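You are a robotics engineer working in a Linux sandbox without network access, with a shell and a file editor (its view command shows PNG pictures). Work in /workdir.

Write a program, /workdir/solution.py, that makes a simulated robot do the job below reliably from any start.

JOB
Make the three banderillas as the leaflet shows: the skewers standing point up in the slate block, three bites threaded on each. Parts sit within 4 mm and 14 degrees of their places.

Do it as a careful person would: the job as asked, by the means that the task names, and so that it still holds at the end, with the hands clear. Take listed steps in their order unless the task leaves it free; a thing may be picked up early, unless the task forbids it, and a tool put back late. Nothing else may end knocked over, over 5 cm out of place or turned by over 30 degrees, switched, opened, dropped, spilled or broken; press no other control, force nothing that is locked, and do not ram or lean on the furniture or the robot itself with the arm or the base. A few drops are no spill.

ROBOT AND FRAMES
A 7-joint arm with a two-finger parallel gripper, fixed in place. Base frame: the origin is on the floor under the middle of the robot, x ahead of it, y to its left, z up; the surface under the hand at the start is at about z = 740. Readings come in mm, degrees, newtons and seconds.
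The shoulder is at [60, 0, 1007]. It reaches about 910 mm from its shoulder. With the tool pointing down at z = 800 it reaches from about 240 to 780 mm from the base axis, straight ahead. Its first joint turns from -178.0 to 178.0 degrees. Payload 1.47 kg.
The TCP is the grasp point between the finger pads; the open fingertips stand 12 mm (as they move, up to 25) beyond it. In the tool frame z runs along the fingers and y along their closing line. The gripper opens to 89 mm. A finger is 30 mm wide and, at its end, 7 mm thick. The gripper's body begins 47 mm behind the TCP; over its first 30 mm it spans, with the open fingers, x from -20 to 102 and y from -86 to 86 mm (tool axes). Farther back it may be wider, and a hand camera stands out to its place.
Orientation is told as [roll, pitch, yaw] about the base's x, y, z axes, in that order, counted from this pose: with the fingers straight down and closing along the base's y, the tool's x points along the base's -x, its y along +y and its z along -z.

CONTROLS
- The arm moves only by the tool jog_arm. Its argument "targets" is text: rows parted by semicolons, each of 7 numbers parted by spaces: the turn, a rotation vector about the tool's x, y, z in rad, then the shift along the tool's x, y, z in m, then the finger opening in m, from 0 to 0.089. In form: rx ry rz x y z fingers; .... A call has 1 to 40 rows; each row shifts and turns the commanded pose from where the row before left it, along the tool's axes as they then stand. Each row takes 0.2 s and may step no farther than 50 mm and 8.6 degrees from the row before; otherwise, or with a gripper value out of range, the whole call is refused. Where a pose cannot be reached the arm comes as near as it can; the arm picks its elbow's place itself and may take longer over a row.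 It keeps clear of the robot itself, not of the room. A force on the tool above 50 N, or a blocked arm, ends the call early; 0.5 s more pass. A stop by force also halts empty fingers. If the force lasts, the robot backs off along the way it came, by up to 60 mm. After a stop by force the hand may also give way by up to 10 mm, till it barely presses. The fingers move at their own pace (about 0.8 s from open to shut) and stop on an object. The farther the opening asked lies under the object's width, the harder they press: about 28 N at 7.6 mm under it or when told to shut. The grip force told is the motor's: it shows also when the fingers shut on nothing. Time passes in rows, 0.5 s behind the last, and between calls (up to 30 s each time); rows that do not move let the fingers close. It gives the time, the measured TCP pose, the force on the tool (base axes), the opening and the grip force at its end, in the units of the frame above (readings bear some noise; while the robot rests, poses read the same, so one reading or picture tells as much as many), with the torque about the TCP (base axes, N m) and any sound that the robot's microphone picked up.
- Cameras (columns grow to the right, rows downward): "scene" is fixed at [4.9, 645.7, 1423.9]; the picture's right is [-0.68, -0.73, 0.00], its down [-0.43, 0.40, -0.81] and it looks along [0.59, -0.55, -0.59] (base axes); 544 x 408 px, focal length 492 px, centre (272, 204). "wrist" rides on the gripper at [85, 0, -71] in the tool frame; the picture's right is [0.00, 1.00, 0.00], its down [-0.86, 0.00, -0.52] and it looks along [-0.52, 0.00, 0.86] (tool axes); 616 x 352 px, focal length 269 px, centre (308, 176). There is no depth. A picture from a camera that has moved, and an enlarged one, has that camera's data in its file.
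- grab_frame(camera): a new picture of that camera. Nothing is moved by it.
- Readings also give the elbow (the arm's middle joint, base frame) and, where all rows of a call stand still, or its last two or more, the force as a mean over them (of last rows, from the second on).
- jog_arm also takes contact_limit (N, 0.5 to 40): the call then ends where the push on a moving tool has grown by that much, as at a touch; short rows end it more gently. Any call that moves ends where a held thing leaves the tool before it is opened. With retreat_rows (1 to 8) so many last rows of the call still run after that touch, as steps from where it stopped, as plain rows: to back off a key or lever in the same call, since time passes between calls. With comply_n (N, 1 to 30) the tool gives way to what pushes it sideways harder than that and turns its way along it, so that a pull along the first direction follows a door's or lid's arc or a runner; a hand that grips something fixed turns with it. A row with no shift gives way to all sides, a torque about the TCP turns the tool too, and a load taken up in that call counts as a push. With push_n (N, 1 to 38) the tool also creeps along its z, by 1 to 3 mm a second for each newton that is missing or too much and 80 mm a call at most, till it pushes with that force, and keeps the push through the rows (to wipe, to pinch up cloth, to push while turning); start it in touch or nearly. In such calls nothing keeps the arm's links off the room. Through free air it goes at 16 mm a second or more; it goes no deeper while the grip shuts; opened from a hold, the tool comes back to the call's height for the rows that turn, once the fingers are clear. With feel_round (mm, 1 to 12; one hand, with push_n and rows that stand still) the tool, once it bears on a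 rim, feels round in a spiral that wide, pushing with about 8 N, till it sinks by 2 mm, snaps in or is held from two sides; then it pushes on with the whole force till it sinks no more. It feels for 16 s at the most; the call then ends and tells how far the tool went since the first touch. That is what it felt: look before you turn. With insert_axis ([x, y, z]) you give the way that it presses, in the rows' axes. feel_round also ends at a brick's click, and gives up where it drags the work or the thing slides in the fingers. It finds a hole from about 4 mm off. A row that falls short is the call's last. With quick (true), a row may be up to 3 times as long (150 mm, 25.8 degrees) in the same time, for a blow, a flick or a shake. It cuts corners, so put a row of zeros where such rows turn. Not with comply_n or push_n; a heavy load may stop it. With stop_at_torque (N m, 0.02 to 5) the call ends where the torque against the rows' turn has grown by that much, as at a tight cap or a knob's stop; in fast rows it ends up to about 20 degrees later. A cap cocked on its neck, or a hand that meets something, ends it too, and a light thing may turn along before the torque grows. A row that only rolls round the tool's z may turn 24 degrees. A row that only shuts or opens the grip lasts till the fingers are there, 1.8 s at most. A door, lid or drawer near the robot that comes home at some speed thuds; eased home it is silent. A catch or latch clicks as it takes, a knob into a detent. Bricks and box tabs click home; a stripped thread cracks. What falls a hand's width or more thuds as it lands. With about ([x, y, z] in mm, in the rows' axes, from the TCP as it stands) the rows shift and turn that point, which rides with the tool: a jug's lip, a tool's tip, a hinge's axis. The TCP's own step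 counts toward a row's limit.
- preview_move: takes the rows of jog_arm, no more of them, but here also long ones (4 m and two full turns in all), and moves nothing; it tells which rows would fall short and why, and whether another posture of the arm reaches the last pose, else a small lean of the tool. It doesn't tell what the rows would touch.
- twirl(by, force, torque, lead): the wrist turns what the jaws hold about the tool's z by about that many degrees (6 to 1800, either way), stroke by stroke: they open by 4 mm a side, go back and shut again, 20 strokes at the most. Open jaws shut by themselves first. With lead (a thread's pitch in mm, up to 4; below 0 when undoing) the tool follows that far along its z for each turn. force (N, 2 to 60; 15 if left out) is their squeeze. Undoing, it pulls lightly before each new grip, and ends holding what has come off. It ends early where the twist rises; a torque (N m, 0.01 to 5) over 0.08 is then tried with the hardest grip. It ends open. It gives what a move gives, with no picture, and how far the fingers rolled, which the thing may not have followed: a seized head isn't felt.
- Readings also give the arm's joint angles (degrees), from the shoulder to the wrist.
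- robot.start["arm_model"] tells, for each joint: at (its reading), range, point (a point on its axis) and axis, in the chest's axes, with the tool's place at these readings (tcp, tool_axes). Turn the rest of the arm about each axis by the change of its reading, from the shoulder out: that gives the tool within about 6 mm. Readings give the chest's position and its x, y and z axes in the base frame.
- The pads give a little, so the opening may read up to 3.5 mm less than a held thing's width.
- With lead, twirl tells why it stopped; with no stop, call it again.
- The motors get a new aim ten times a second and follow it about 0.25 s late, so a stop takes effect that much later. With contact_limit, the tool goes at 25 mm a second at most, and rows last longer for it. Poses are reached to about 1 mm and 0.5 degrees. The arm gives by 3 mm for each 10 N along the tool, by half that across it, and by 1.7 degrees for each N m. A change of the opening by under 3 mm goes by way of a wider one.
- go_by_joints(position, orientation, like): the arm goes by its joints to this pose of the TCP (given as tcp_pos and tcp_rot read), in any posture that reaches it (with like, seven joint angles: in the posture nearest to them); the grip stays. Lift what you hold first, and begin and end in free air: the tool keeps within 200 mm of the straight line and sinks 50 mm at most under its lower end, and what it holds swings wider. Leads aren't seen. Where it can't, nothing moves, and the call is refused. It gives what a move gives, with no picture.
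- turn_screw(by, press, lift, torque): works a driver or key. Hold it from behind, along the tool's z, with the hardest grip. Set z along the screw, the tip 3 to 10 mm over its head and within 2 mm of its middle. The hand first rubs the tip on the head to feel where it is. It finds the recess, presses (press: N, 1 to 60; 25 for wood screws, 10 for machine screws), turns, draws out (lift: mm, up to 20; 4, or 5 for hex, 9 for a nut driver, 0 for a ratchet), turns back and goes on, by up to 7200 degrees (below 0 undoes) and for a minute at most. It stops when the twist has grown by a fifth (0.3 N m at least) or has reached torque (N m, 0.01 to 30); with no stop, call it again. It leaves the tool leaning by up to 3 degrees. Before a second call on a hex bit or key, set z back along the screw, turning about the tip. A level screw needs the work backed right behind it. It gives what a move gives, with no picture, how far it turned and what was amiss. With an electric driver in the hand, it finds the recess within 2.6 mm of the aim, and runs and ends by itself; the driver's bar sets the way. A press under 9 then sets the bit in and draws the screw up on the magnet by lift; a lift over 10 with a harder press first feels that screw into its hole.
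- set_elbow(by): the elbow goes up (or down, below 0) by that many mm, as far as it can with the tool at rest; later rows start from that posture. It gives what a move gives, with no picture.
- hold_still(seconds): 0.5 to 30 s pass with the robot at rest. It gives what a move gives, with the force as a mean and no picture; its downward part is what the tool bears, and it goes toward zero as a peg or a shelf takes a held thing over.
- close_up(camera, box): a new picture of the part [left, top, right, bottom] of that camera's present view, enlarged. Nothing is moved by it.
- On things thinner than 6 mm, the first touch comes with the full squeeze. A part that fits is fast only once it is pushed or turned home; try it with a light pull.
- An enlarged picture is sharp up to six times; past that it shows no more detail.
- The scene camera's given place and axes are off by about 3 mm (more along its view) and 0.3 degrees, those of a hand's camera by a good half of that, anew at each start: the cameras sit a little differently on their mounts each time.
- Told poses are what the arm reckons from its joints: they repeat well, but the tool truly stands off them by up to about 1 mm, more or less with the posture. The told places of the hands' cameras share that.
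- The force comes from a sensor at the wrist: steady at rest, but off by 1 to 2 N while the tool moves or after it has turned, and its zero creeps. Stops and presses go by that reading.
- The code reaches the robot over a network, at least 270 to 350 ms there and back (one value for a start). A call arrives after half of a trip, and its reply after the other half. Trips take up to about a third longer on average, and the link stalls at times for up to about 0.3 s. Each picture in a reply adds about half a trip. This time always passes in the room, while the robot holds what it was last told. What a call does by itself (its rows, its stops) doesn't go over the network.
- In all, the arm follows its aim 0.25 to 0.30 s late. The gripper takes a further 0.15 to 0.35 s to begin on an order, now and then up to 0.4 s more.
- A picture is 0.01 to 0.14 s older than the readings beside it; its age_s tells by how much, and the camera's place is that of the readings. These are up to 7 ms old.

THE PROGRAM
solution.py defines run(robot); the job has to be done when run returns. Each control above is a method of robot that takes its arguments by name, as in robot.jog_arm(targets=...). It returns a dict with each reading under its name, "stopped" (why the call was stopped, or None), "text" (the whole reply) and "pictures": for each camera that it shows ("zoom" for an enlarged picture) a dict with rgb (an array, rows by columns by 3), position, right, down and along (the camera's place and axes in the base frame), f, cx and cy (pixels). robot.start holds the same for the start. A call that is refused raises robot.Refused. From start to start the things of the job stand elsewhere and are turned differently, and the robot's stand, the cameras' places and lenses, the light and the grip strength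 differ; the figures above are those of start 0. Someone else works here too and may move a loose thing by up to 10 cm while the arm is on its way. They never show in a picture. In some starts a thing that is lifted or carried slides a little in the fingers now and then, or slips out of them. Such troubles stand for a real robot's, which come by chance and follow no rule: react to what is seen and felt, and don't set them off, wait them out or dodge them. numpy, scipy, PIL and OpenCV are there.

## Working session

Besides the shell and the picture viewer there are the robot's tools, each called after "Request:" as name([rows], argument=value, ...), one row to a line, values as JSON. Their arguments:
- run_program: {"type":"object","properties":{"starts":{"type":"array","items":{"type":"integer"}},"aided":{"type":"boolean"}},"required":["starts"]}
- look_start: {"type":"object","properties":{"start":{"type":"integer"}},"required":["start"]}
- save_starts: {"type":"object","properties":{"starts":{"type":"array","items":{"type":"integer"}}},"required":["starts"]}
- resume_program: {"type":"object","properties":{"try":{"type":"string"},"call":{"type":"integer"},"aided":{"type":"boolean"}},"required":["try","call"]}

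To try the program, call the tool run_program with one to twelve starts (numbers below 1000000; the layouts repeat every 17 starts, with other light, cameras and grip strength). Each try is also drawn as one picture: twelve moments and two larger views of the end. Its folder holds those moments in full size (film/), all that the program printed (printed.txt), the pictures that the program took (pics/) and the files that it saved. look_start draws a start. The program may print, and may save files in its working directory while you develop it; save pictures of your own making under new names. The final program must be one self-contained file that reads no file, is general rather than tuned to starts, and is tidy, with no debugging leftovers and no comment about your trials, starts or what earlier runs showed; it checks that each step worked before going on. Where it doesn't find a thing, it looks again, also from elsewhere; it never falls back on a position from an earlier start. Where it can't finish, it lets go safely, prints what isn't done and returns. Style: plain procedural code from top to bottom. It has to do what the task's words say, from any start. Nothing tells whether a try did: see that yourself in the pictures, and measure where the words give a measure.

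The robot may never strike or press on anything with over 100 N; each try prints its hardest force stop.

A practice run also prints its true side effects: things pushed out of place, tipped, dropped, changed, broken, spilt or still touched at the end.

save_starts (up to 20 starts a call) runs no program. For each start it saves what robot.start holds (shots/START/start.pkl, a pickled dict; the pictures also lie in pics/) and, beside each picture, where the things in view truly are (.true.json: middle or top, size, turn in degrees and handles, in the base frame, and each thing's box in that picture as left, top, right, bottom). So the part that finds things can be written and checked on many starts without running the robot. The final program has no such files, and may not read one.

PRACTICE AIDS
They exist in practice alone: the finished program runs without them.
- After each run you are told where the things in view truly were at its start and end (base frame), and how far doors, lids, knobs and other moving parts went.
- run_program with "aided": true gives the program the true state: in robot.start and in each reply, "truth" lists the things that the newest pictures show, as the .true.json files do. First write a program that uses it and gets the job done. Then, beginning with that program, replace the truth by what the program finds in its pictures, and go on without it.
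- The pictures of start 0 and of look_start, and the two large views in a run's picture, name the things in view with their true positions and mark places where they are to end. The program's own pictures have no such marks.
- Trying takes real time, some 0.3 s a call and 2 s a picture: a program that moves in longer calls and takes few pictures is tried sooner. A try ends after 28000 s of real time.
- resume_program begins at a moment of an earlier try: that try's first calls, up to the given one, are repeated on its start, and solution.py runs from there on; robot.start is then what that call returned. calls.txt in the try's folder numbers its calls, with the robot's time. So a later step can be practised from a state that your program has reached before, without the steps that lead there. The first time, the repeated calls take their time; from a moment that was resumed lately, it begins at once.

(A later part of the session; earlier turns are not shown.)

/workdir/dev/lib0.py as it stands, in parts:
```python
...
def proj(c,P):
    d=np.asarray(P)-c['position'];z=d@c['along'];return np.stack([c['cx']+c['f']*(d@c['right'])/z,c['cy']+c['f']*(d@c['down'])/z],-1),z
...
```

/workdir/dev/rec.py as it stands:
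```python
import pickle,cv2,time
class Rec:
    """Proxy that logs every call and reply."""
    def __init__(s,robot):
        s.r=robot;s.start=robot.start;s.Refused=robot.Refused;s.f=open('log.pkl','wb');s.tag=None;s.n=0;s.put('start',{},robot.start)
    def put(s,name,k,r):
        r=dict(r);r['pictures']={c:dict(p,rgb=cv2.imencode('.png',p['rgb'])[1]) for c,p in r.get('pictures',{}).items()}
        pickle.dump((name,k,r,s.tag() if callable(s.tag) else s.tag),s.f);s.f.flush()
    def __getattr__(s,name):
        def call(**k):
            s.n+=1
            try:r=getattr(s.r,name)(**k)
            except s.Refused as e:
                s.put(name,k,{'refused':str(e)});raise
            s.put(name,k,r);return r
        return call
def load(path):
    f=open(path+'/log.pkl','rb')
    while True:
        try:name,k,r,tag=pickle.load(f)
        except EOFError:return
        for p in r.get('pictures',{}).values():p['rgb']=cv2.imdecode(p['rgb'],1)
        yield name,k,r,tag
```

View /workdir/pics/sv1.png

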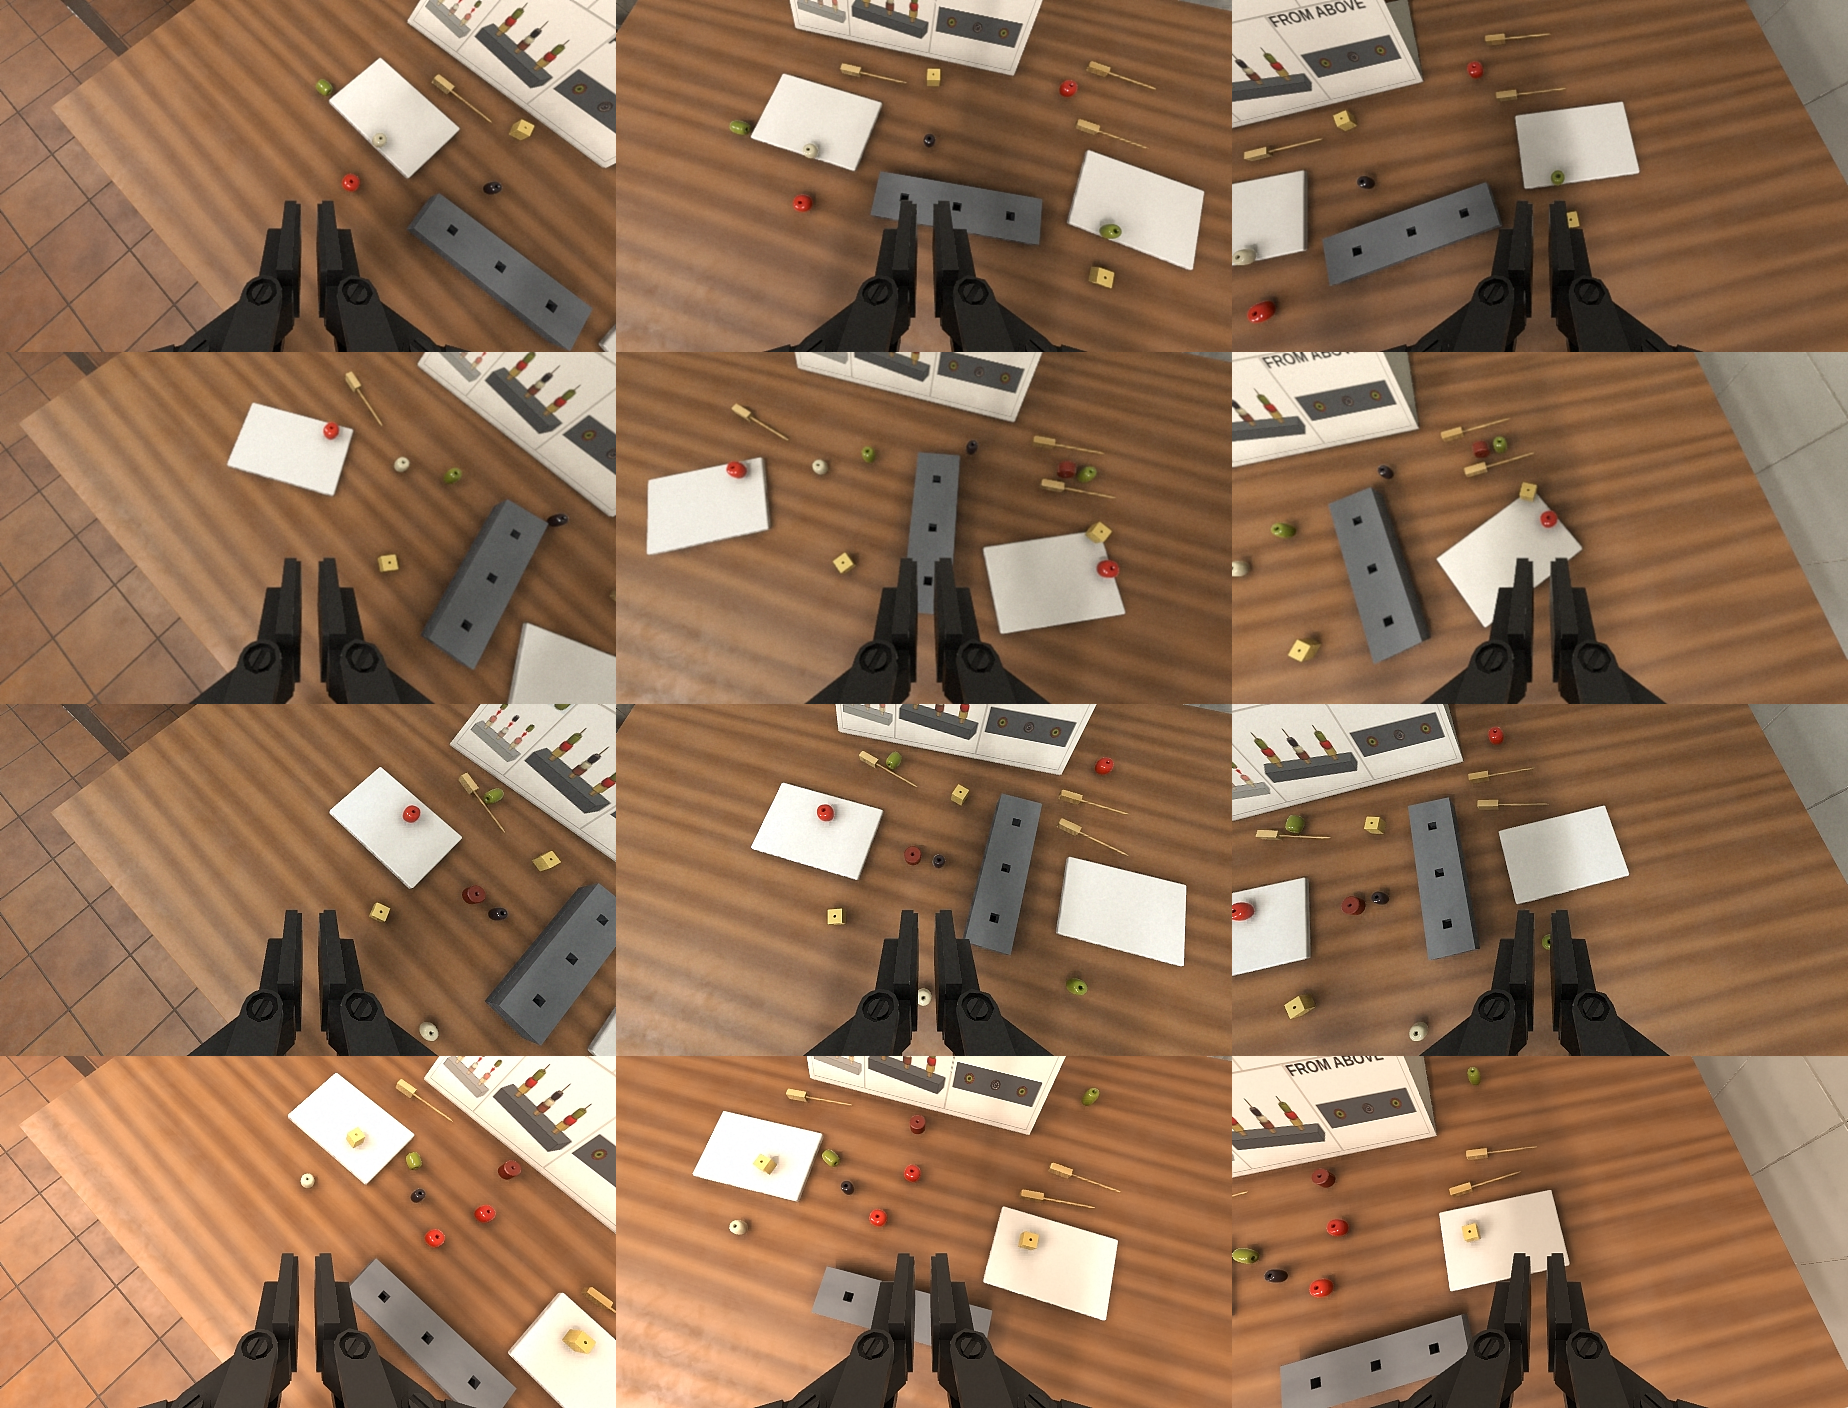

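View /workdir/pics/far.png

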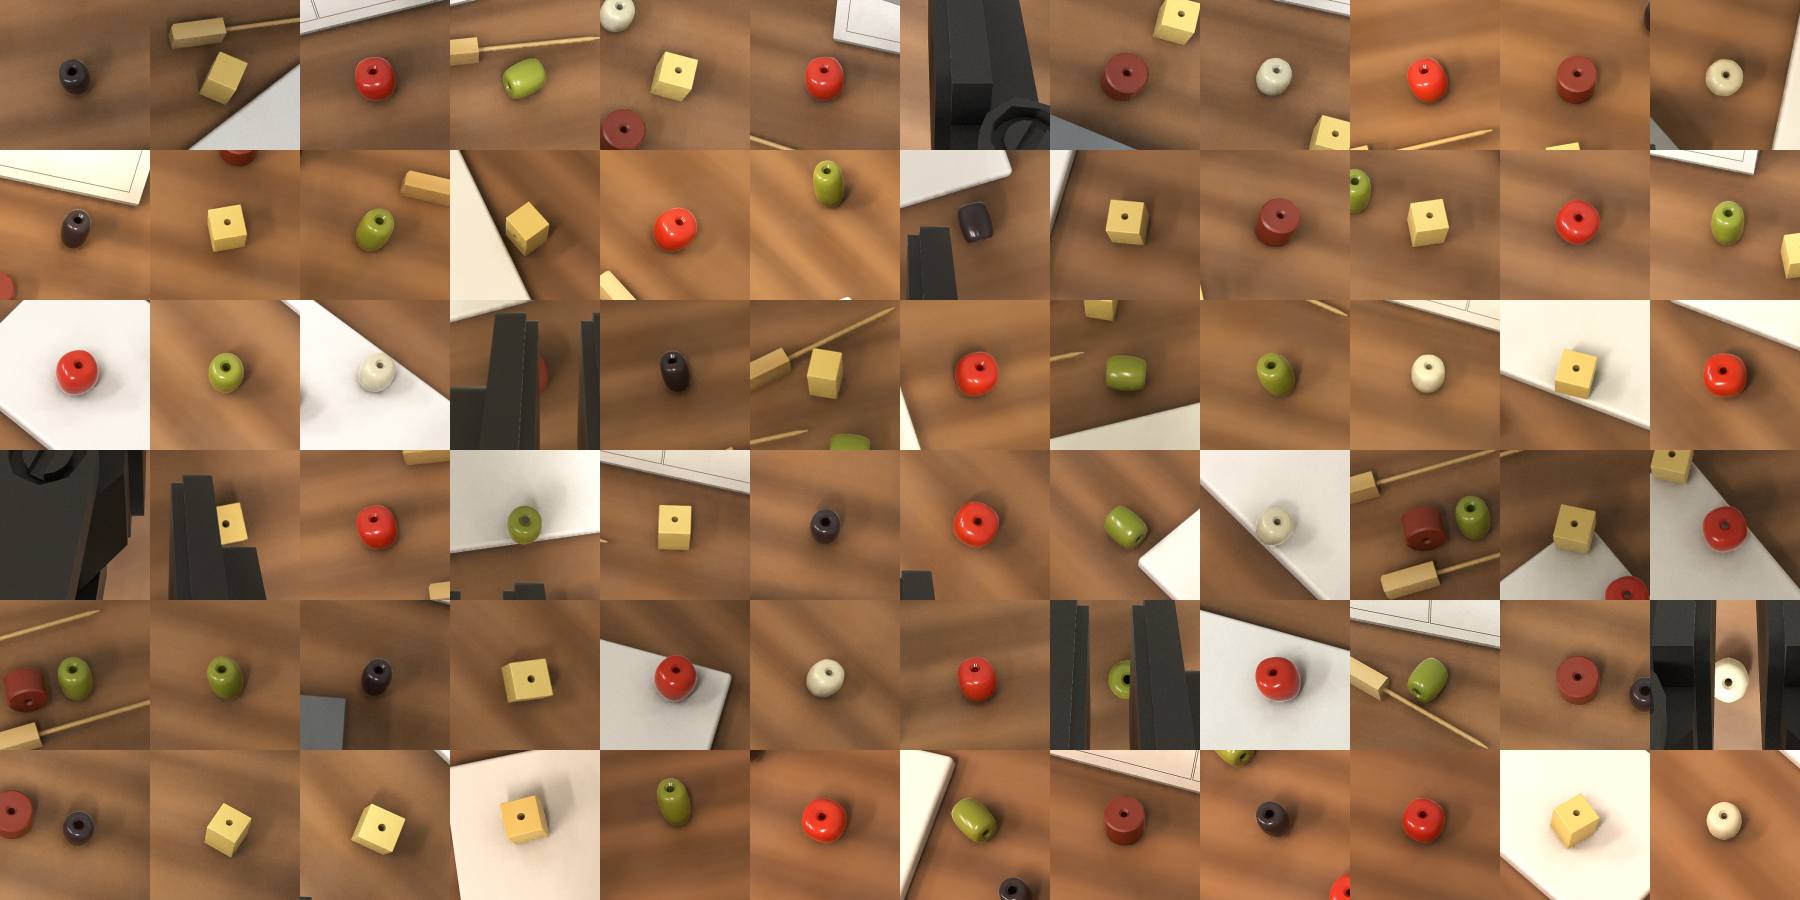

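View /workdir/pics/hov.png

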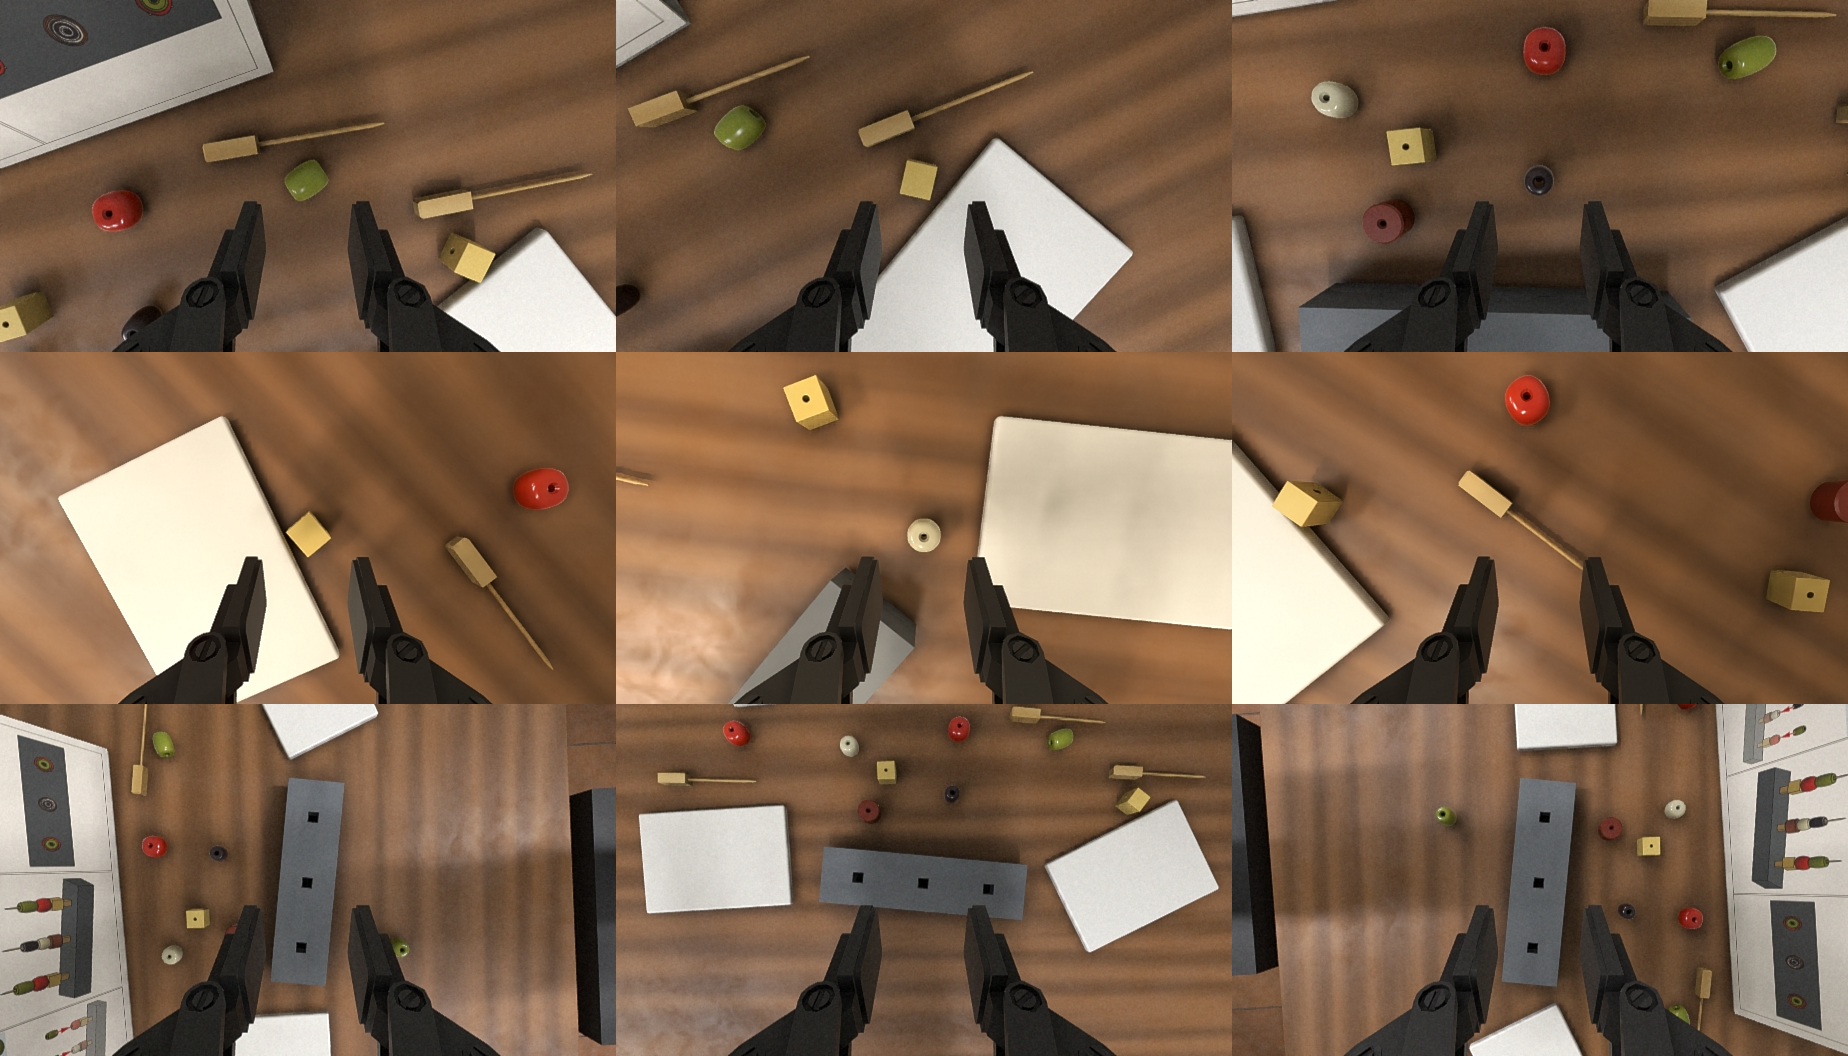

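View /workdir/pics/fi.png

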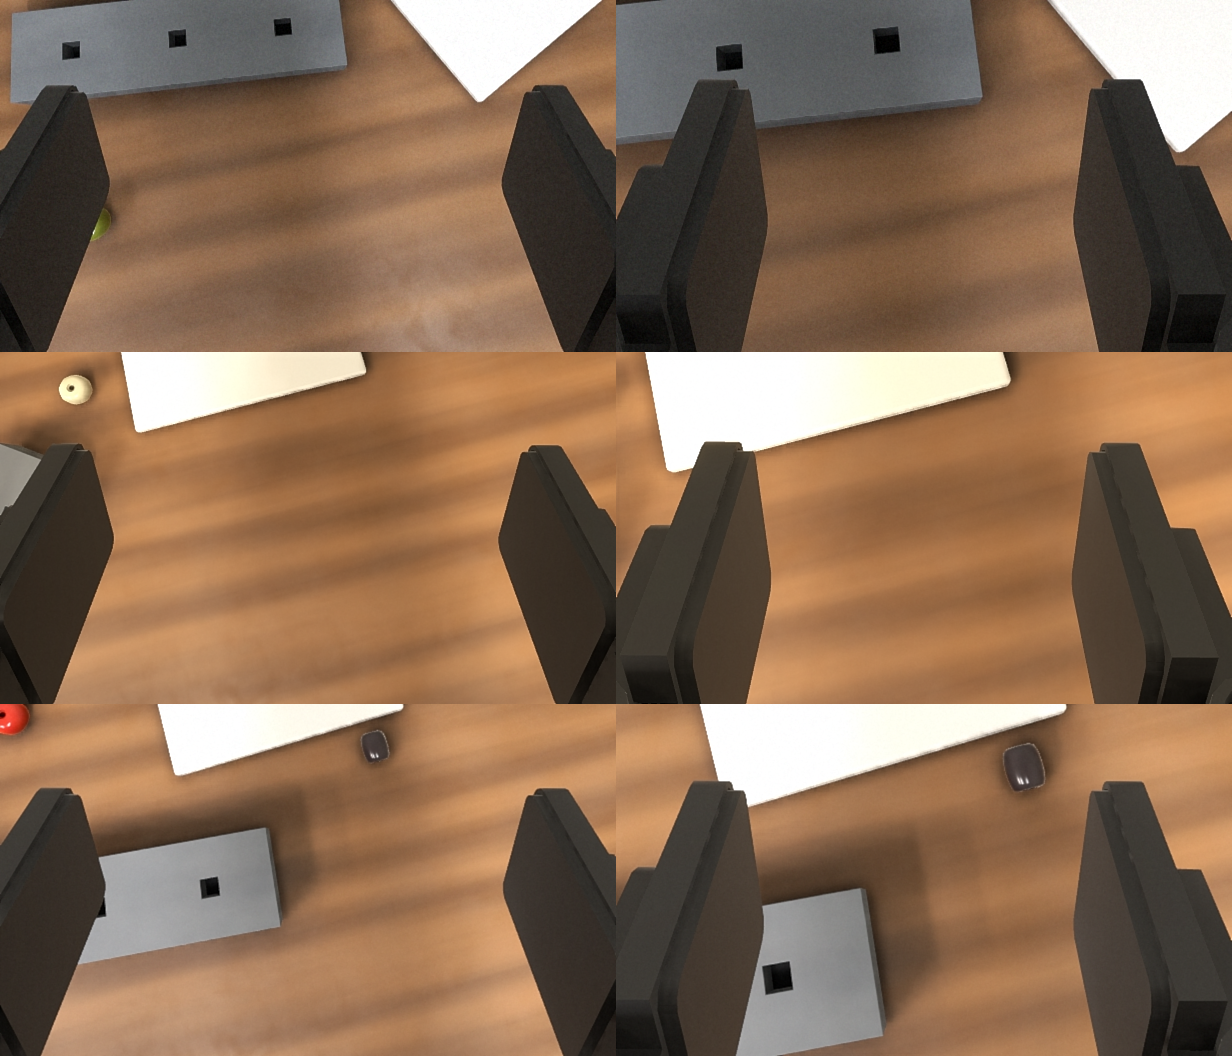

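```bash
cd /workdir; cat > dev/v3.py <<'E'
import sys;sys.path.insert(0,'dev')
from rec import load
from lib0 import *
cols={'black olive':(0,0,0),'cheese cube':(230,200,0),'cherry pepper':(255,0,0),'chorizo piece':(130,0,60),'cocktail onion':(255,120,255),'green olive':(0,160,0),'skewer':(0,200,220),'slate block':(0,0,255),'small board':(150,150,150),'wood':(170,100,30)}
A=np.full((900,900,3),255,np.uint8);B=A.copy()
def feat(im):
    l=np.log(cv2.GaussianBlur(im.astype(np.float32),(0,0),.8)+8);return np.dstack([l[...,0]-l[...,1],l[...,2]-l[...,1],l[...,1]])
D={k:[] for k in cols}
for s in (20,24,25,26,29,30,32,33):
    for n,k,r,tag in load(f'runs/014_start{s}'):
        if n!='grab_frame':continue
        c={k:np.array(v) for k,v in r['pictures']['wrist'].items()};F=feat(c['rgb'])
        w=F[(F[...,0]>.2)&(F[...,0]<.6)&(F[...,2]>3.8)];m=np.median(w,0)
        if tag=='survey':print(s,m.round(2),end=' ');ref=m
        F=F-[ref[0],ref[1],m[2]]
        D['wood'].append(w[::900]-[ref[0],ref[1],m[2]])
        for t in r['truth']:
            if t['name'] not in cols:continue
            P=np.array(t['centre'])
            if t['name']=='skewer':P=P+44*np.array([np.cos(np.radians(t['yaw'])),np.sin(np.radians(t['yaw'])),0])
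            rad={'skewer':3,'slate block':16,'small board':40}.get(t['name'],5)
            uv,z=proj(c,P+np.random.uniform(-1,1,(25,3))*[rad,rad,min(rad,5)])
            uv=uv[(uv[:,0]>0)&(uv[:,0]<615)&(uv[:,1]>0)&(uv[:,1]<195)].astype(int)
            D[t['name']].append(F[uv[:,1],uv[:,0]])
    print()
for k,v in D.items():
    v=np.vstack(v);print(k,np.percentile(v,[5,50,95],axis=0).T.round(2).tolist())
    for a,b,l in v[np.random.permutation(len(v))[:1500]]:
        cv2.circle(A,(int(280+a*400),int(330-b*400)),1,cols[k],-1);cv2.circle(B,(int(280+a*400),int(330-l*250)),1,cols[k],-1)
for I,s in((A,400),(B,250)):
    for g in np.arange(-2,2,.2):
        I[:,np.clip(int(280+g*400),0,899)]//=2 if abs(g)<.01 else 1;I[::6,np.clip(int(280+g*400),0,899)]=0;I[np.clip(int(330-g*s),0,899),::6 if abs(g)>.01 else 1]=0
cv2.imwrite('pics/col.png',np.hstack([A,B])[:,:,::-1])
E
python dev/v3.py
```

```text
20 [ 0.3  -0.32  4.58] 20 [ 0.3  -0.32  4.62] 20 [ 0.29 -0.3   4.65] 
24 [ 0.36 -0.43  4.74] 24 [ 0.36 -0.43  4.79] 24 [ 0.34 -0.4   4.85] 
25 [ 0.33 -0.35  4.69] 25 [ 0.32 -0.35  4.76] 25 [ 0.3  -0.31  5.  ] 
26 [ 0.34 -0.41  4.68] 26 [ 0.34 -0.41  4.56] 26 [ 0.33 -0.38  4.79] 
29 [ 0.34 -0.37  4.49] 29 [ 0.33 -0.37  4.6 ] 29 [ 0.32 -0.33  4.72] 
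30 [ 0.33 -0.38  4.66] 30 [ 0.33 -0.38  4.57] 30 [ 0.31 -0.34  4.72] 
32 [ 0.32 -0.37  4.61] 32 [ 0.31 -0.36  4.7 ] 32 [ 0.3  -0.33  4.74] 
33 [ 0.4  -0.42  4.68] 33 [ 0.39 -0.41  4.8 ] 33 [ 0.36 -0.37  5.  ] 
black olive [[-0.21, -0.15, 0.01], [0.17, 0.3, 0.35], [-1.42, -0.75, -0.33]]
cheese cube [[-0.32, -0.17, -0.12], [-0.28, -0.19, -0.08], [0.24, 0.61, 0.8]]
cherry pepper [[0.48, 0.78, 1.03], [-0.09, 0.08, 0.22], [-1.08, -0.5, -0.13]]
chorizo piece [[0.28, 0.36, 0.51], [0.06, 0.14, 0.19], [-1.03, -0.5, -0.31]]
cocktail onion [[-0.29, -0.25, -0.22], [0.07, 0.14, 0.2], [0.03, 0.57, 0.77]]
green olive [[-0.37, -0.34, -0.29], [-0.74, -0.53, -0.15], [-0.18, 0.24, 0.5]]
skewer [[-0.19, -0.12, -0.07], [-0.17, -0.08, 0.0], [0.13, 0.46, 0.69]]
slate block [[-0.34, -0.31, -0.29], [0.3, 0.32, 0.36], [-1.95, 0.09, 0.27]]
small board [[-0.34, -0.29, -0.25], [0.24, 0.28, 0.37], [0.54, 0.75, 0.93]]
wood [[-0.08, 0.0, 0.04], [-0.07, -0.01, 0.13], [-0.36, -0.0, 0.33]]
```

View /workdir/pics/col.png

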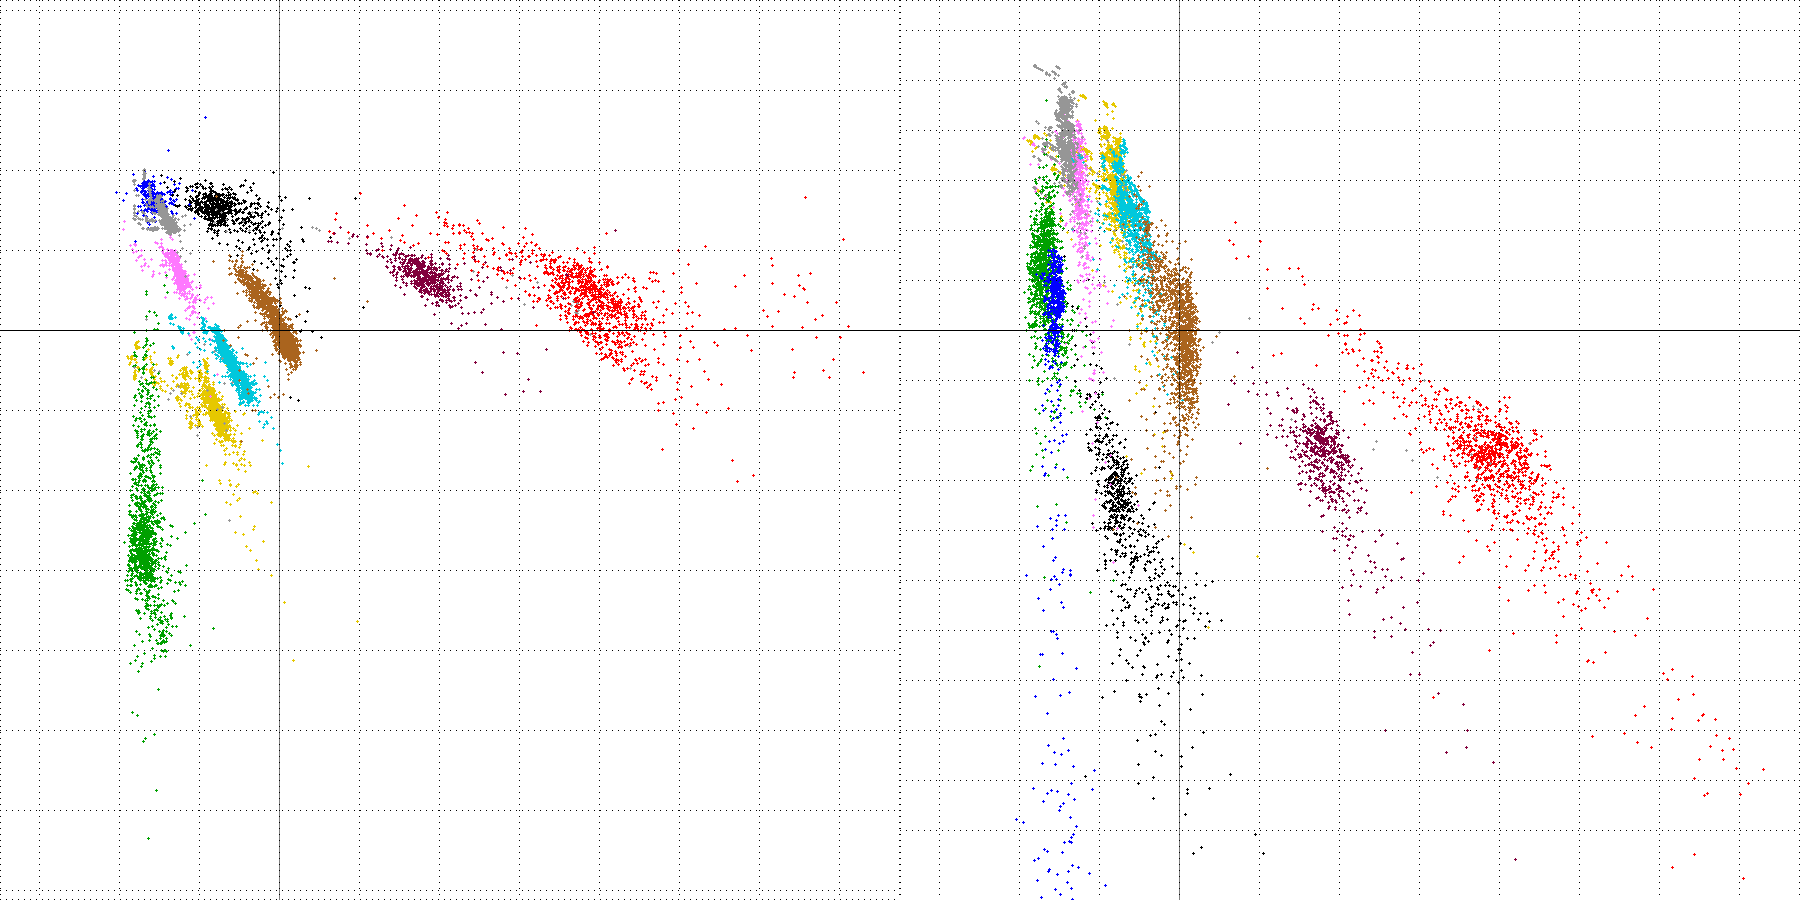

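```bash
cd /workdir; ls runs/010_start1/pics runs/011_start1/pics | grep png | tr '\n' ' '; cat mont.py; grep -h -i leaflet -r runs/*/printed.txt | head -3
```

```text
038_wrist.png 039_scene.png 040_zoom.png 041_zoom.png 043_zoom.png 044_wrist.png 047_zoom.png 048_wrist.png 050_zoom.png 056_zoom.png 064_zoom.png 065_wrist.png 067_zoom.png 068_wrist.png 071_wrist.png 073_scene.png 074_zoom.png 077_zoom.png 086_zoom.png 087_wrist.png 089_zoom.png 090_wrist.png 093_wrist.png 095_zoom.png 099_zoom.png 106_zoom.png 107_wrist.png 110_zoom.png 111_wrist.png 113_wrist.png 115_zoom.png import sys,cv2,numpy as np
out=sys.argv[1];n=int(sys.argv[2]);fs=sys.argv[3:]
ims=[cv2.imread(f) for f in fs]
h=max(i.shape[0] for i in ims);w=max(i.shape[1] for i in ims)
R=(len(ims)+n-1)//n
M=np.zeros((R*h,n*w,3),np.uint8)
for k,i in enumerate(ims):
    M[k//n*h:k//n*h+i.shape[0],k%n*w:k%n*w+i.shape[1]]=i
    cv2.putText(M,fs[k].split('/')[-1],(k%n*w+3,k//n*h+12),0,0.4,(255,255,0),1)
cv2.imwrite(out,M)
```

```bash
cd /workdir; a=runs/010_start1/pics; b=runs/011_start1/pics; python mont.py pics/ih.png 3 $a/043_zoom.png $a/044_wrist.png $a/047_zoom.png $b/064_zoom.png $b/065_wrist.png $b/067_zoom.png $b/086_zoom.png $b/106_zoom.png $b/110_zoom.png
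```

```text
(no output)
```

View /workdir/pics/ih.png

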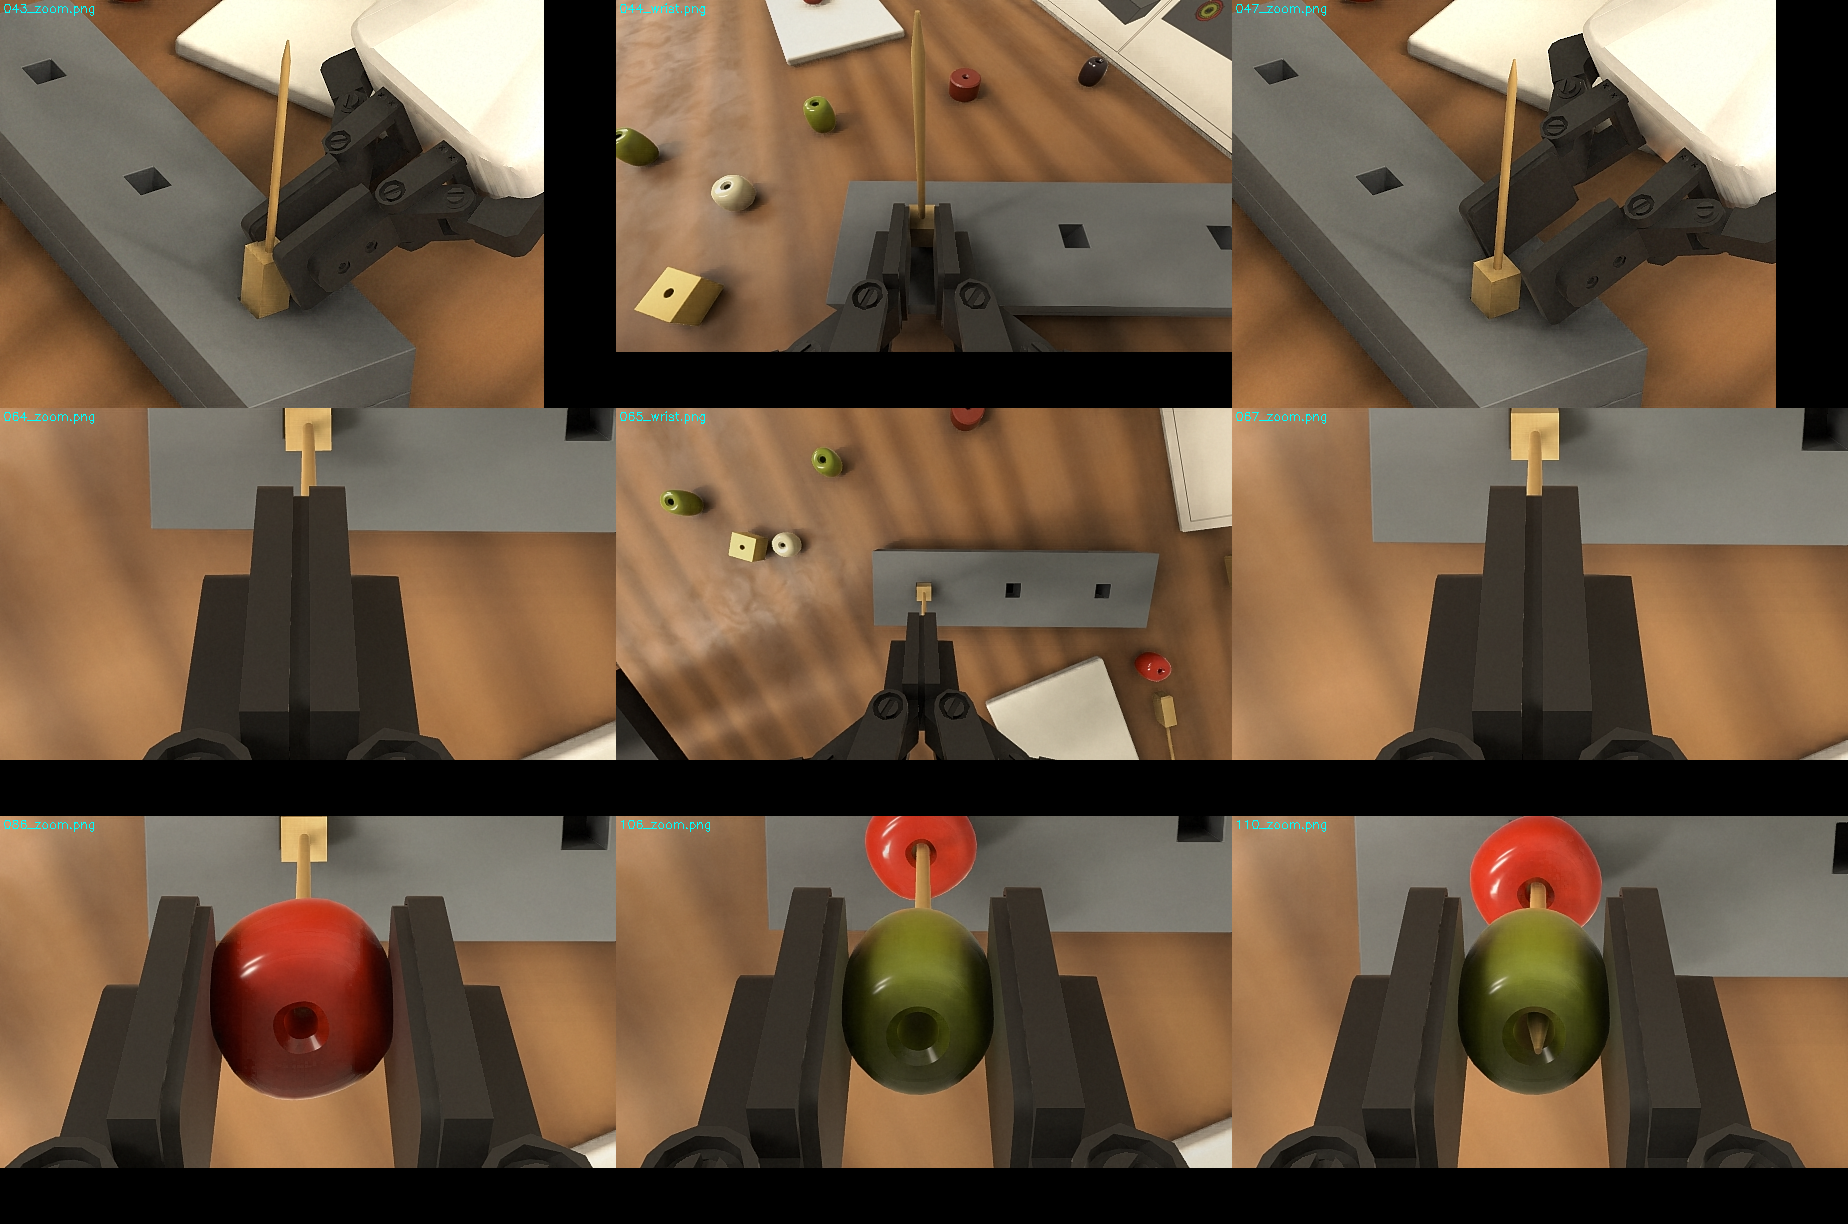

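```bash
mkdir -p /workdir/src; cd /workdir; cat > src/a_head.py <<'E'
"""Make three banderillas: stand the skewers in the slate block and thread three bites on each.

Lengths are in mm and angles in degrees, in the base frame unless a comment says otherwise.
A thing is a dict of its kind, its middle p and its axes R, with z along its hole or shaft.
The middle of a skewer is that of its handle.
"""
import itertools

import cv2
import numpy as np
from scipy.spatial.transform import Rotation

# The leaflet's steps: what goes to the block's three holes, layer by layer.
LAYERS = [
    ("skewer", "skewer", "skewer"),
    ("cheese", "chorizo", "cheese"),
    ("pepper", "onion", "pepper"),
    ("green olive", "black olive", "green olive"),
]

TABLE = 740.0
HOLE_PITCH, HOLE_DEPTH, HOLE_WIDTH = 80.0, 20.0, 12.6
POINT = 106.0  # from the middle of a skewer's handle to its point

SIZE = {
    "skewer": (12, 12, 36),
    "cheese": (22, 22, 20),
    "chorizo": (28, 28, 18),
    "pepper": (27.2, 27.2, 21),
    "onion": (23, 23, 19),
    "green olive": (22, 22, 26),
    "black olive": (20, 20, 23),
    "slate": (250, 68, 32),
    "board": (190, 130, 10),
    "leaflet": (200, 380, 266),
}
SQUARE = ("skewer", "cheese", "slate", "board", "leaflet")
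BARREL_END = {"pepper": 0.64, "onion": 0.64, "green olive": 0.64, "black olive": 0.64}

# Ranges of hue and saturation in log colour ratios, with the light's cast taken out.
COLOUR = {
    "skewer": (60, 72, 0.28, 0.65),
    "cheese": (72, 86, 0.36, 0.80),
    "chorizo": (5, 22, 0.52, 0.85),
    "pepper": (3, 22, 0.85, 2.50),
    "onion": (62, 95, 0.11, 0.30),
    "green olive": (87, 102, 0.45, 1.80),
    "black olive": (-25, 20, 0.09, 0.30),
    "slate": (-180, 180, 0.0, 0.09),
    "board": (-180, 180, 0.0, 0.10),
    "fingers": (-180, 180, 0.0, 0.12),
    "wood": (32, 52, 0.17, 0.70),
}
WOOD_TONE = np.array([0.30, -0.30])

EYE = np.eye(3)
UP = EYE[2]
DOWNWARD = np.diag([-1.0, 1.0, -1.0])  # the tool's axes at zero roll, pitch and yaw
SHOULDER = np.array([60.0, 0.0, 1007.0])
JOINT_RANGE = np.array([[-165, 165], [-105, 108], [-100, 100], [36, 150], [-150, 150], [12, 165],
                        [-165, 165]])

# The part of the table that is searched, as a grid of cells.
CELL = 2.0
GRID = np.dstack(np.meshgrid(np.arange(200, 1000, CELL), np.arange(-600, 800, CELL)))

S = {}  # the robot, its last readings and what is known about the table


# ---------------------------------------------------------------- geometry

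def length(v):
    return np.linalg.norm(v, axis=-1)


def unit(v):
    return v / np.maximum(length(v), 1e-9)[..., None]


def turn(vector):
    """The rotation about a vector by its length in degrees."""
    return cv2.Rodrigues(np.radians(np.asarray(vector, float)))[0]


def turn_vector(R):
    return Rotation.from_matrix(R).as_rotvec(degrees=True)


def heading(v):
    return np.degrees(np.arctan2(v[1], v[0]))


def tool_axes(yaw, tilt, roll=0.0):
    """A tilt under zero puts the camera on top, with the fingers pointing against the yaw."""
    return turn([0, 0, yaw]) @ turn([0, -tilt, 0]) @ turn([roll, 0, 0]) @ DOWNWARD


def thing(kind, p, R):
    return {"kind": kind, "p": np.asarray(p, float), "R": R}


def carried(held, p, R):
    """Where a thing given in the tool frame is with the tool at p, R."""
    return thing(held["kind"], p + R @ held["p"], R @ held["R"])


def in_tool(part, p, R):
    return thing(part["kind"], (part["p"] - p) @ R, R.T @ part["R"])


def corners(low, high):
    return np.array(list(itertools.product(*zip(low, high))), float)


def circle(radius, z, count=24):
    a = np.linspace(0, 2 * np.pi, count, endpoint=False)
    return np.column_stack([radius * np.cos(a), radius * np.sin(a), np.full(count, z)])


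def rectangle(x, y, z, step):
    ends = np.array([[x, y, z], [-x, y, z], [-x, -y, z], [x, -y, z], [x, y, z]])
    return np.vstack([np.linspace(a, b, int(length(b - a) / step) + 1, endpoint=False)
                      for a, b in zip(ends, ends[1:])])


def convex_pieces(kind):
    """Points on the surface of each convex piece of a kind of thing, in its own frame."""
    x, y, z = np.array(SIZE[kind]) / 2
    levels = np.linspace(-1, 1, 9)
    if kind == "leaflet":
        rings = [rectangle(x * (1 - t) / 2, y, z * t, 20) for t in np.linspace(-1, 1, 14)]
    elif kind in ("slate", "board"):
        rings = [rectangle(x, y, -z, 50), rectangle(x, y, z, 4)]
    elif kind in SQUARE:
        rings = [rectangle(x, y, z * t, 5) for t in levels]
    else:
        taper = 1 - BARREL_END.get(kind, 1) ** 2
        rings = [circle(x * np.sqrt(1 - taper * t * t), z * t) for t in levels]
    pieces = [np.vstack(rings)]
    if kind == "skewer":
        shaft = [circle(1.7, h, 8) for h in np.linspace(z, POINT - 9, 14)]
        pieces.append(np.vstack(shaft + [circle(0.4, POINT, 8)]))
    return pieces


PIECES = {kind: convex_pieces(kind) for kind in SIZE}


def pieces_of(item):
    return [item["p"] + piece @ item["R"].T for piece in item.get("pieces") or PIECES[item["kind"]]]


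def points_of(items):
    return np.vstack([np.empty((0, 3))] + [piece for item in items for piece in pieces_of(item)])


def ground(points, margin=0.0):
    """The height of the table, a board or the block under these points."""
    height = np.full(np.shape(points)[:-1], TABLE)
    for slab in S["boards"] + [S["slate"]] if S["slate"] else S["boards"]:
        half = np.array(SIZE[slab["kind"]]) / 2
        over = (abs((points - slab["p"]) @ slab["R"])[..., :2] < half[:2] + margin).all(-1)
        height = np.where(over, TABLE + 2 * half[2], height)
    return height


def fingertip(opening):
    """How far the fingertips stand beyond the TCP; they swing on 55 mm links."""
    return np.sqrt(55.0 ** 2 - (opening / 2 - 8.9) ** 2) - 30.0


def finger_boxes(inner, outer):
    """Boxes round the finger on the tool's +y side as it moves between two openings."""
    tip, near, far = fingertip(inner), inner / 2, outer / 2
    return [((-15, near, tip - 45), (15, far + 7, tip)),
            ((-13, near + 7, tip - 50), (13, far + 14, tip - 16)),
            ((-19, near + 2, tip - 64), (19, far + 20, tip - 42)),
            ((-19, 8, -75), (19, far + 43, tip - 58))]


def both_sides(boxes):
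    return [corners(*box) * [1, side, 1] for box in boxes for side in (1, -1)]

E
cat > src/b_see.py <<'E'

# ---------------------------------------------------------------- pictures

def make_view(picture):
    """A picture as log colour ratios and log brightness, with its camera and the fingers' mask."""
    logs = np.log(cv2.GaussianBlur(np.asarray(picture["rgb"], np.float32), (0, 0), 0.8) + 8)
    tone = np.dstack([logs[..., 0] - logs[..., 1], logs[..., 2] - logs[..., 1], logs.mean(-1)])
    wood = (tone[..., 0] > 0.18) & (tone[..., 0] < 0.6) & (tone[..., 2] > 3.7)
    usual = np.median(tone[wood][::7] if wood.any() else tone[0], axis=0)
    if S["cast"] is None:
        S["cast"] = usual[:2] - WOOD_TONE
    view = {
        "tone": tone - np.float32([*S["cast"], usual[2]]),
        "at": np.array(picture["position"]) + S["R"] @ S["camera shift"],
        "axes": unit(np.array([picture["right"], picture["down"], picture["along"]])).T,
        "f": picture["f"],
        "centre": np.array([picture["cx"], picture["cy"]]),
    }
    fingers = both_sides(finger_boxes(S["width"], S["width"]))
    view["free"] = 1 - silhouette(view, [{"p": S["p"], "R": S["R"], "pieces": fingers}], 1)
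    return view


def project(view, points):
    """The pixels of points and their depths."""
    local = (points - view["at"]) @ view["axes"]
    depth = np.maximum(local[..., 2], 1.0)
    return view["centre"] + view["f"] * local[..., :2] / depth[..., None], depth


def sample(view, image, points):
    """The image's values where the points show; zero outside it."""
    pixels = project(view, points)[0].astype(np.float32)
    values = cv2.remap(image, pixels.reshape(len(pixels), -1, 2), None, cv2.INTER_LINEAR)
    return values.reshape(points.shape[:-1] + image.shape[2:])


def silhouette(view, items, grow=0):
    mask = np.zeros(view["tone"].shape[:2], np.float32)
    for item in items:
        for piece in pieces_of(item):
            pixels, depth = project(view, piece)
            if (depth > 15).any():
                cv2.fillConvexPoly(mask, cv2.convexHull(np.int32(pixels[depth > 15].round())), 1)
    return cv2.dilate(mask, np.ones((2 * grow + 1, 2 * grow + 1), np.uint8))


def at_height(view, point, z):
    """The point of height z that shows at the same pixel."""
    return view["at"] + (point - view["at"]) * (z - view["at"][2]) / (point[2] - view["at"][2])


def grid_at(z):
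    return np.dstack([GRID, np.full(GRID.shape[:2], z)])


def likeness(kind, tone):
    """From 0 to 1: how well tones match the colour of a kind of thing."""
    hue_low, hue_high, pale, deep = COLOUR[kind]
    hue = np.degrees(np.arctan2(-tone[..., 1], tone[..., 0]))
    saturation = np.hypot(tone[..., 0], tone[..., 1])
    off = np.hypot(np.radians(hue - np.clip(hue, hue_low, hue_high)) * saturation,
                   saturation - np.clip(saturation, pale, deep))
    return np.exp(-(off / (0.03 + 0.06 * pale)) ** 2)


# ---------------------------------------------------------------- fitting shapes to pictures

def outline(view, item):
    """Points along a thing's outline as the camera sees it, and the outward directions there."""
    count = 160 if item["kind"] in ("slate", "board") else 64
    points, normals = [], []
    for piece in pieces_of(item):
        rays = unit(piece - view["at"])
        ahead = unit(rays.max(0) + rays.min(0))
        right = unit(np.cross(view["axes"][:, 1], ahead))
        flat = rays @ np.array([right, np.cross(ahead, right)]).T / (rays @ ahead)[:, None]
        first = cv2.convexHull(np.float32(flat * 1000), returnPoints=False)[:, 0]
        second = np.roll(first, -1)
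        way = np.r_[0, np.cumsum(length(rays[second] - rays[first]))]
        stops = (np.arange(count) + 0.5) / count * way[-1]
        side = np.searchsorted(way, stops) - 1
        share = ((stops - way[side]) / np.diff(way)[side])[:, None]
        points.append(piece[first[side]] * (1 - share) + piece[second[side]] * share)
        normals.append(unit(np.cross(rays[second[side]], rays[first[side]])))
    return np.vstack(points), np.vstack(normals)


def find_edges(view, item, reach):
    """Seek a thing's edge within reach of its outline.

    Gives the outline's visible points and directions, the edge's offsets, their weights and the
    size of a pixel there.
    """
    points, normals = outline(view, item)
    pixel = project(view, points)[1] / view["f"]
    step = np.maximum(0.8 * pixel, reach / 10)
    offsets = np.arange(-13, 14) * step[:, None]
    lines = points[:, None] + offsets[..., None] * normals[:, None]
    tone = sample(view, view["tone"], lines)
    free = sample(view, view["free"], lines) > 0.99
    like = likeness(item["kind"], tone)
    contrast = length((tone[:, 4:-2] - tone[:, 2:-4]) * [2.5, 2, 1]) * free[:, 4:-2] * free[:, 2:-4]
    inside, outside = (like[:, :-6] + like[:, 1:-5]) / 2, (like[:, 5:-1] + like[:, 6:]) / 2
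    offsets = offsets[:, 3:-3]
    score = np.sqrt(contrast) * (0.3 + inside) * (1.3 - outside)
    score *= np.exp(-0.5 * (offsets / np.maximum(reach, 2 * pixel)[:, None]) ** 2)
    peaks = (contrast[:, 1:-1] >= contrast[:, :-2]) & (contrast[:, 1:-1] >= contrast[:, 2:])
    rows, best = np.arange(len(points)), np.argmax(score[:, 1:-1] * peaks, axis=1) + 1
    before, peak, after = (contrast[rows, best + k] for k in (-1, 0, 1))
    between = np.clip((after - before) / (2 * (2 * peak - before - after) + 1e-6), -0.5, 0.5)
    weight = np.clip((peak - 0.04) / 0.12, 0, 1) * (0.5 + 0.5 * inside[rows, best])
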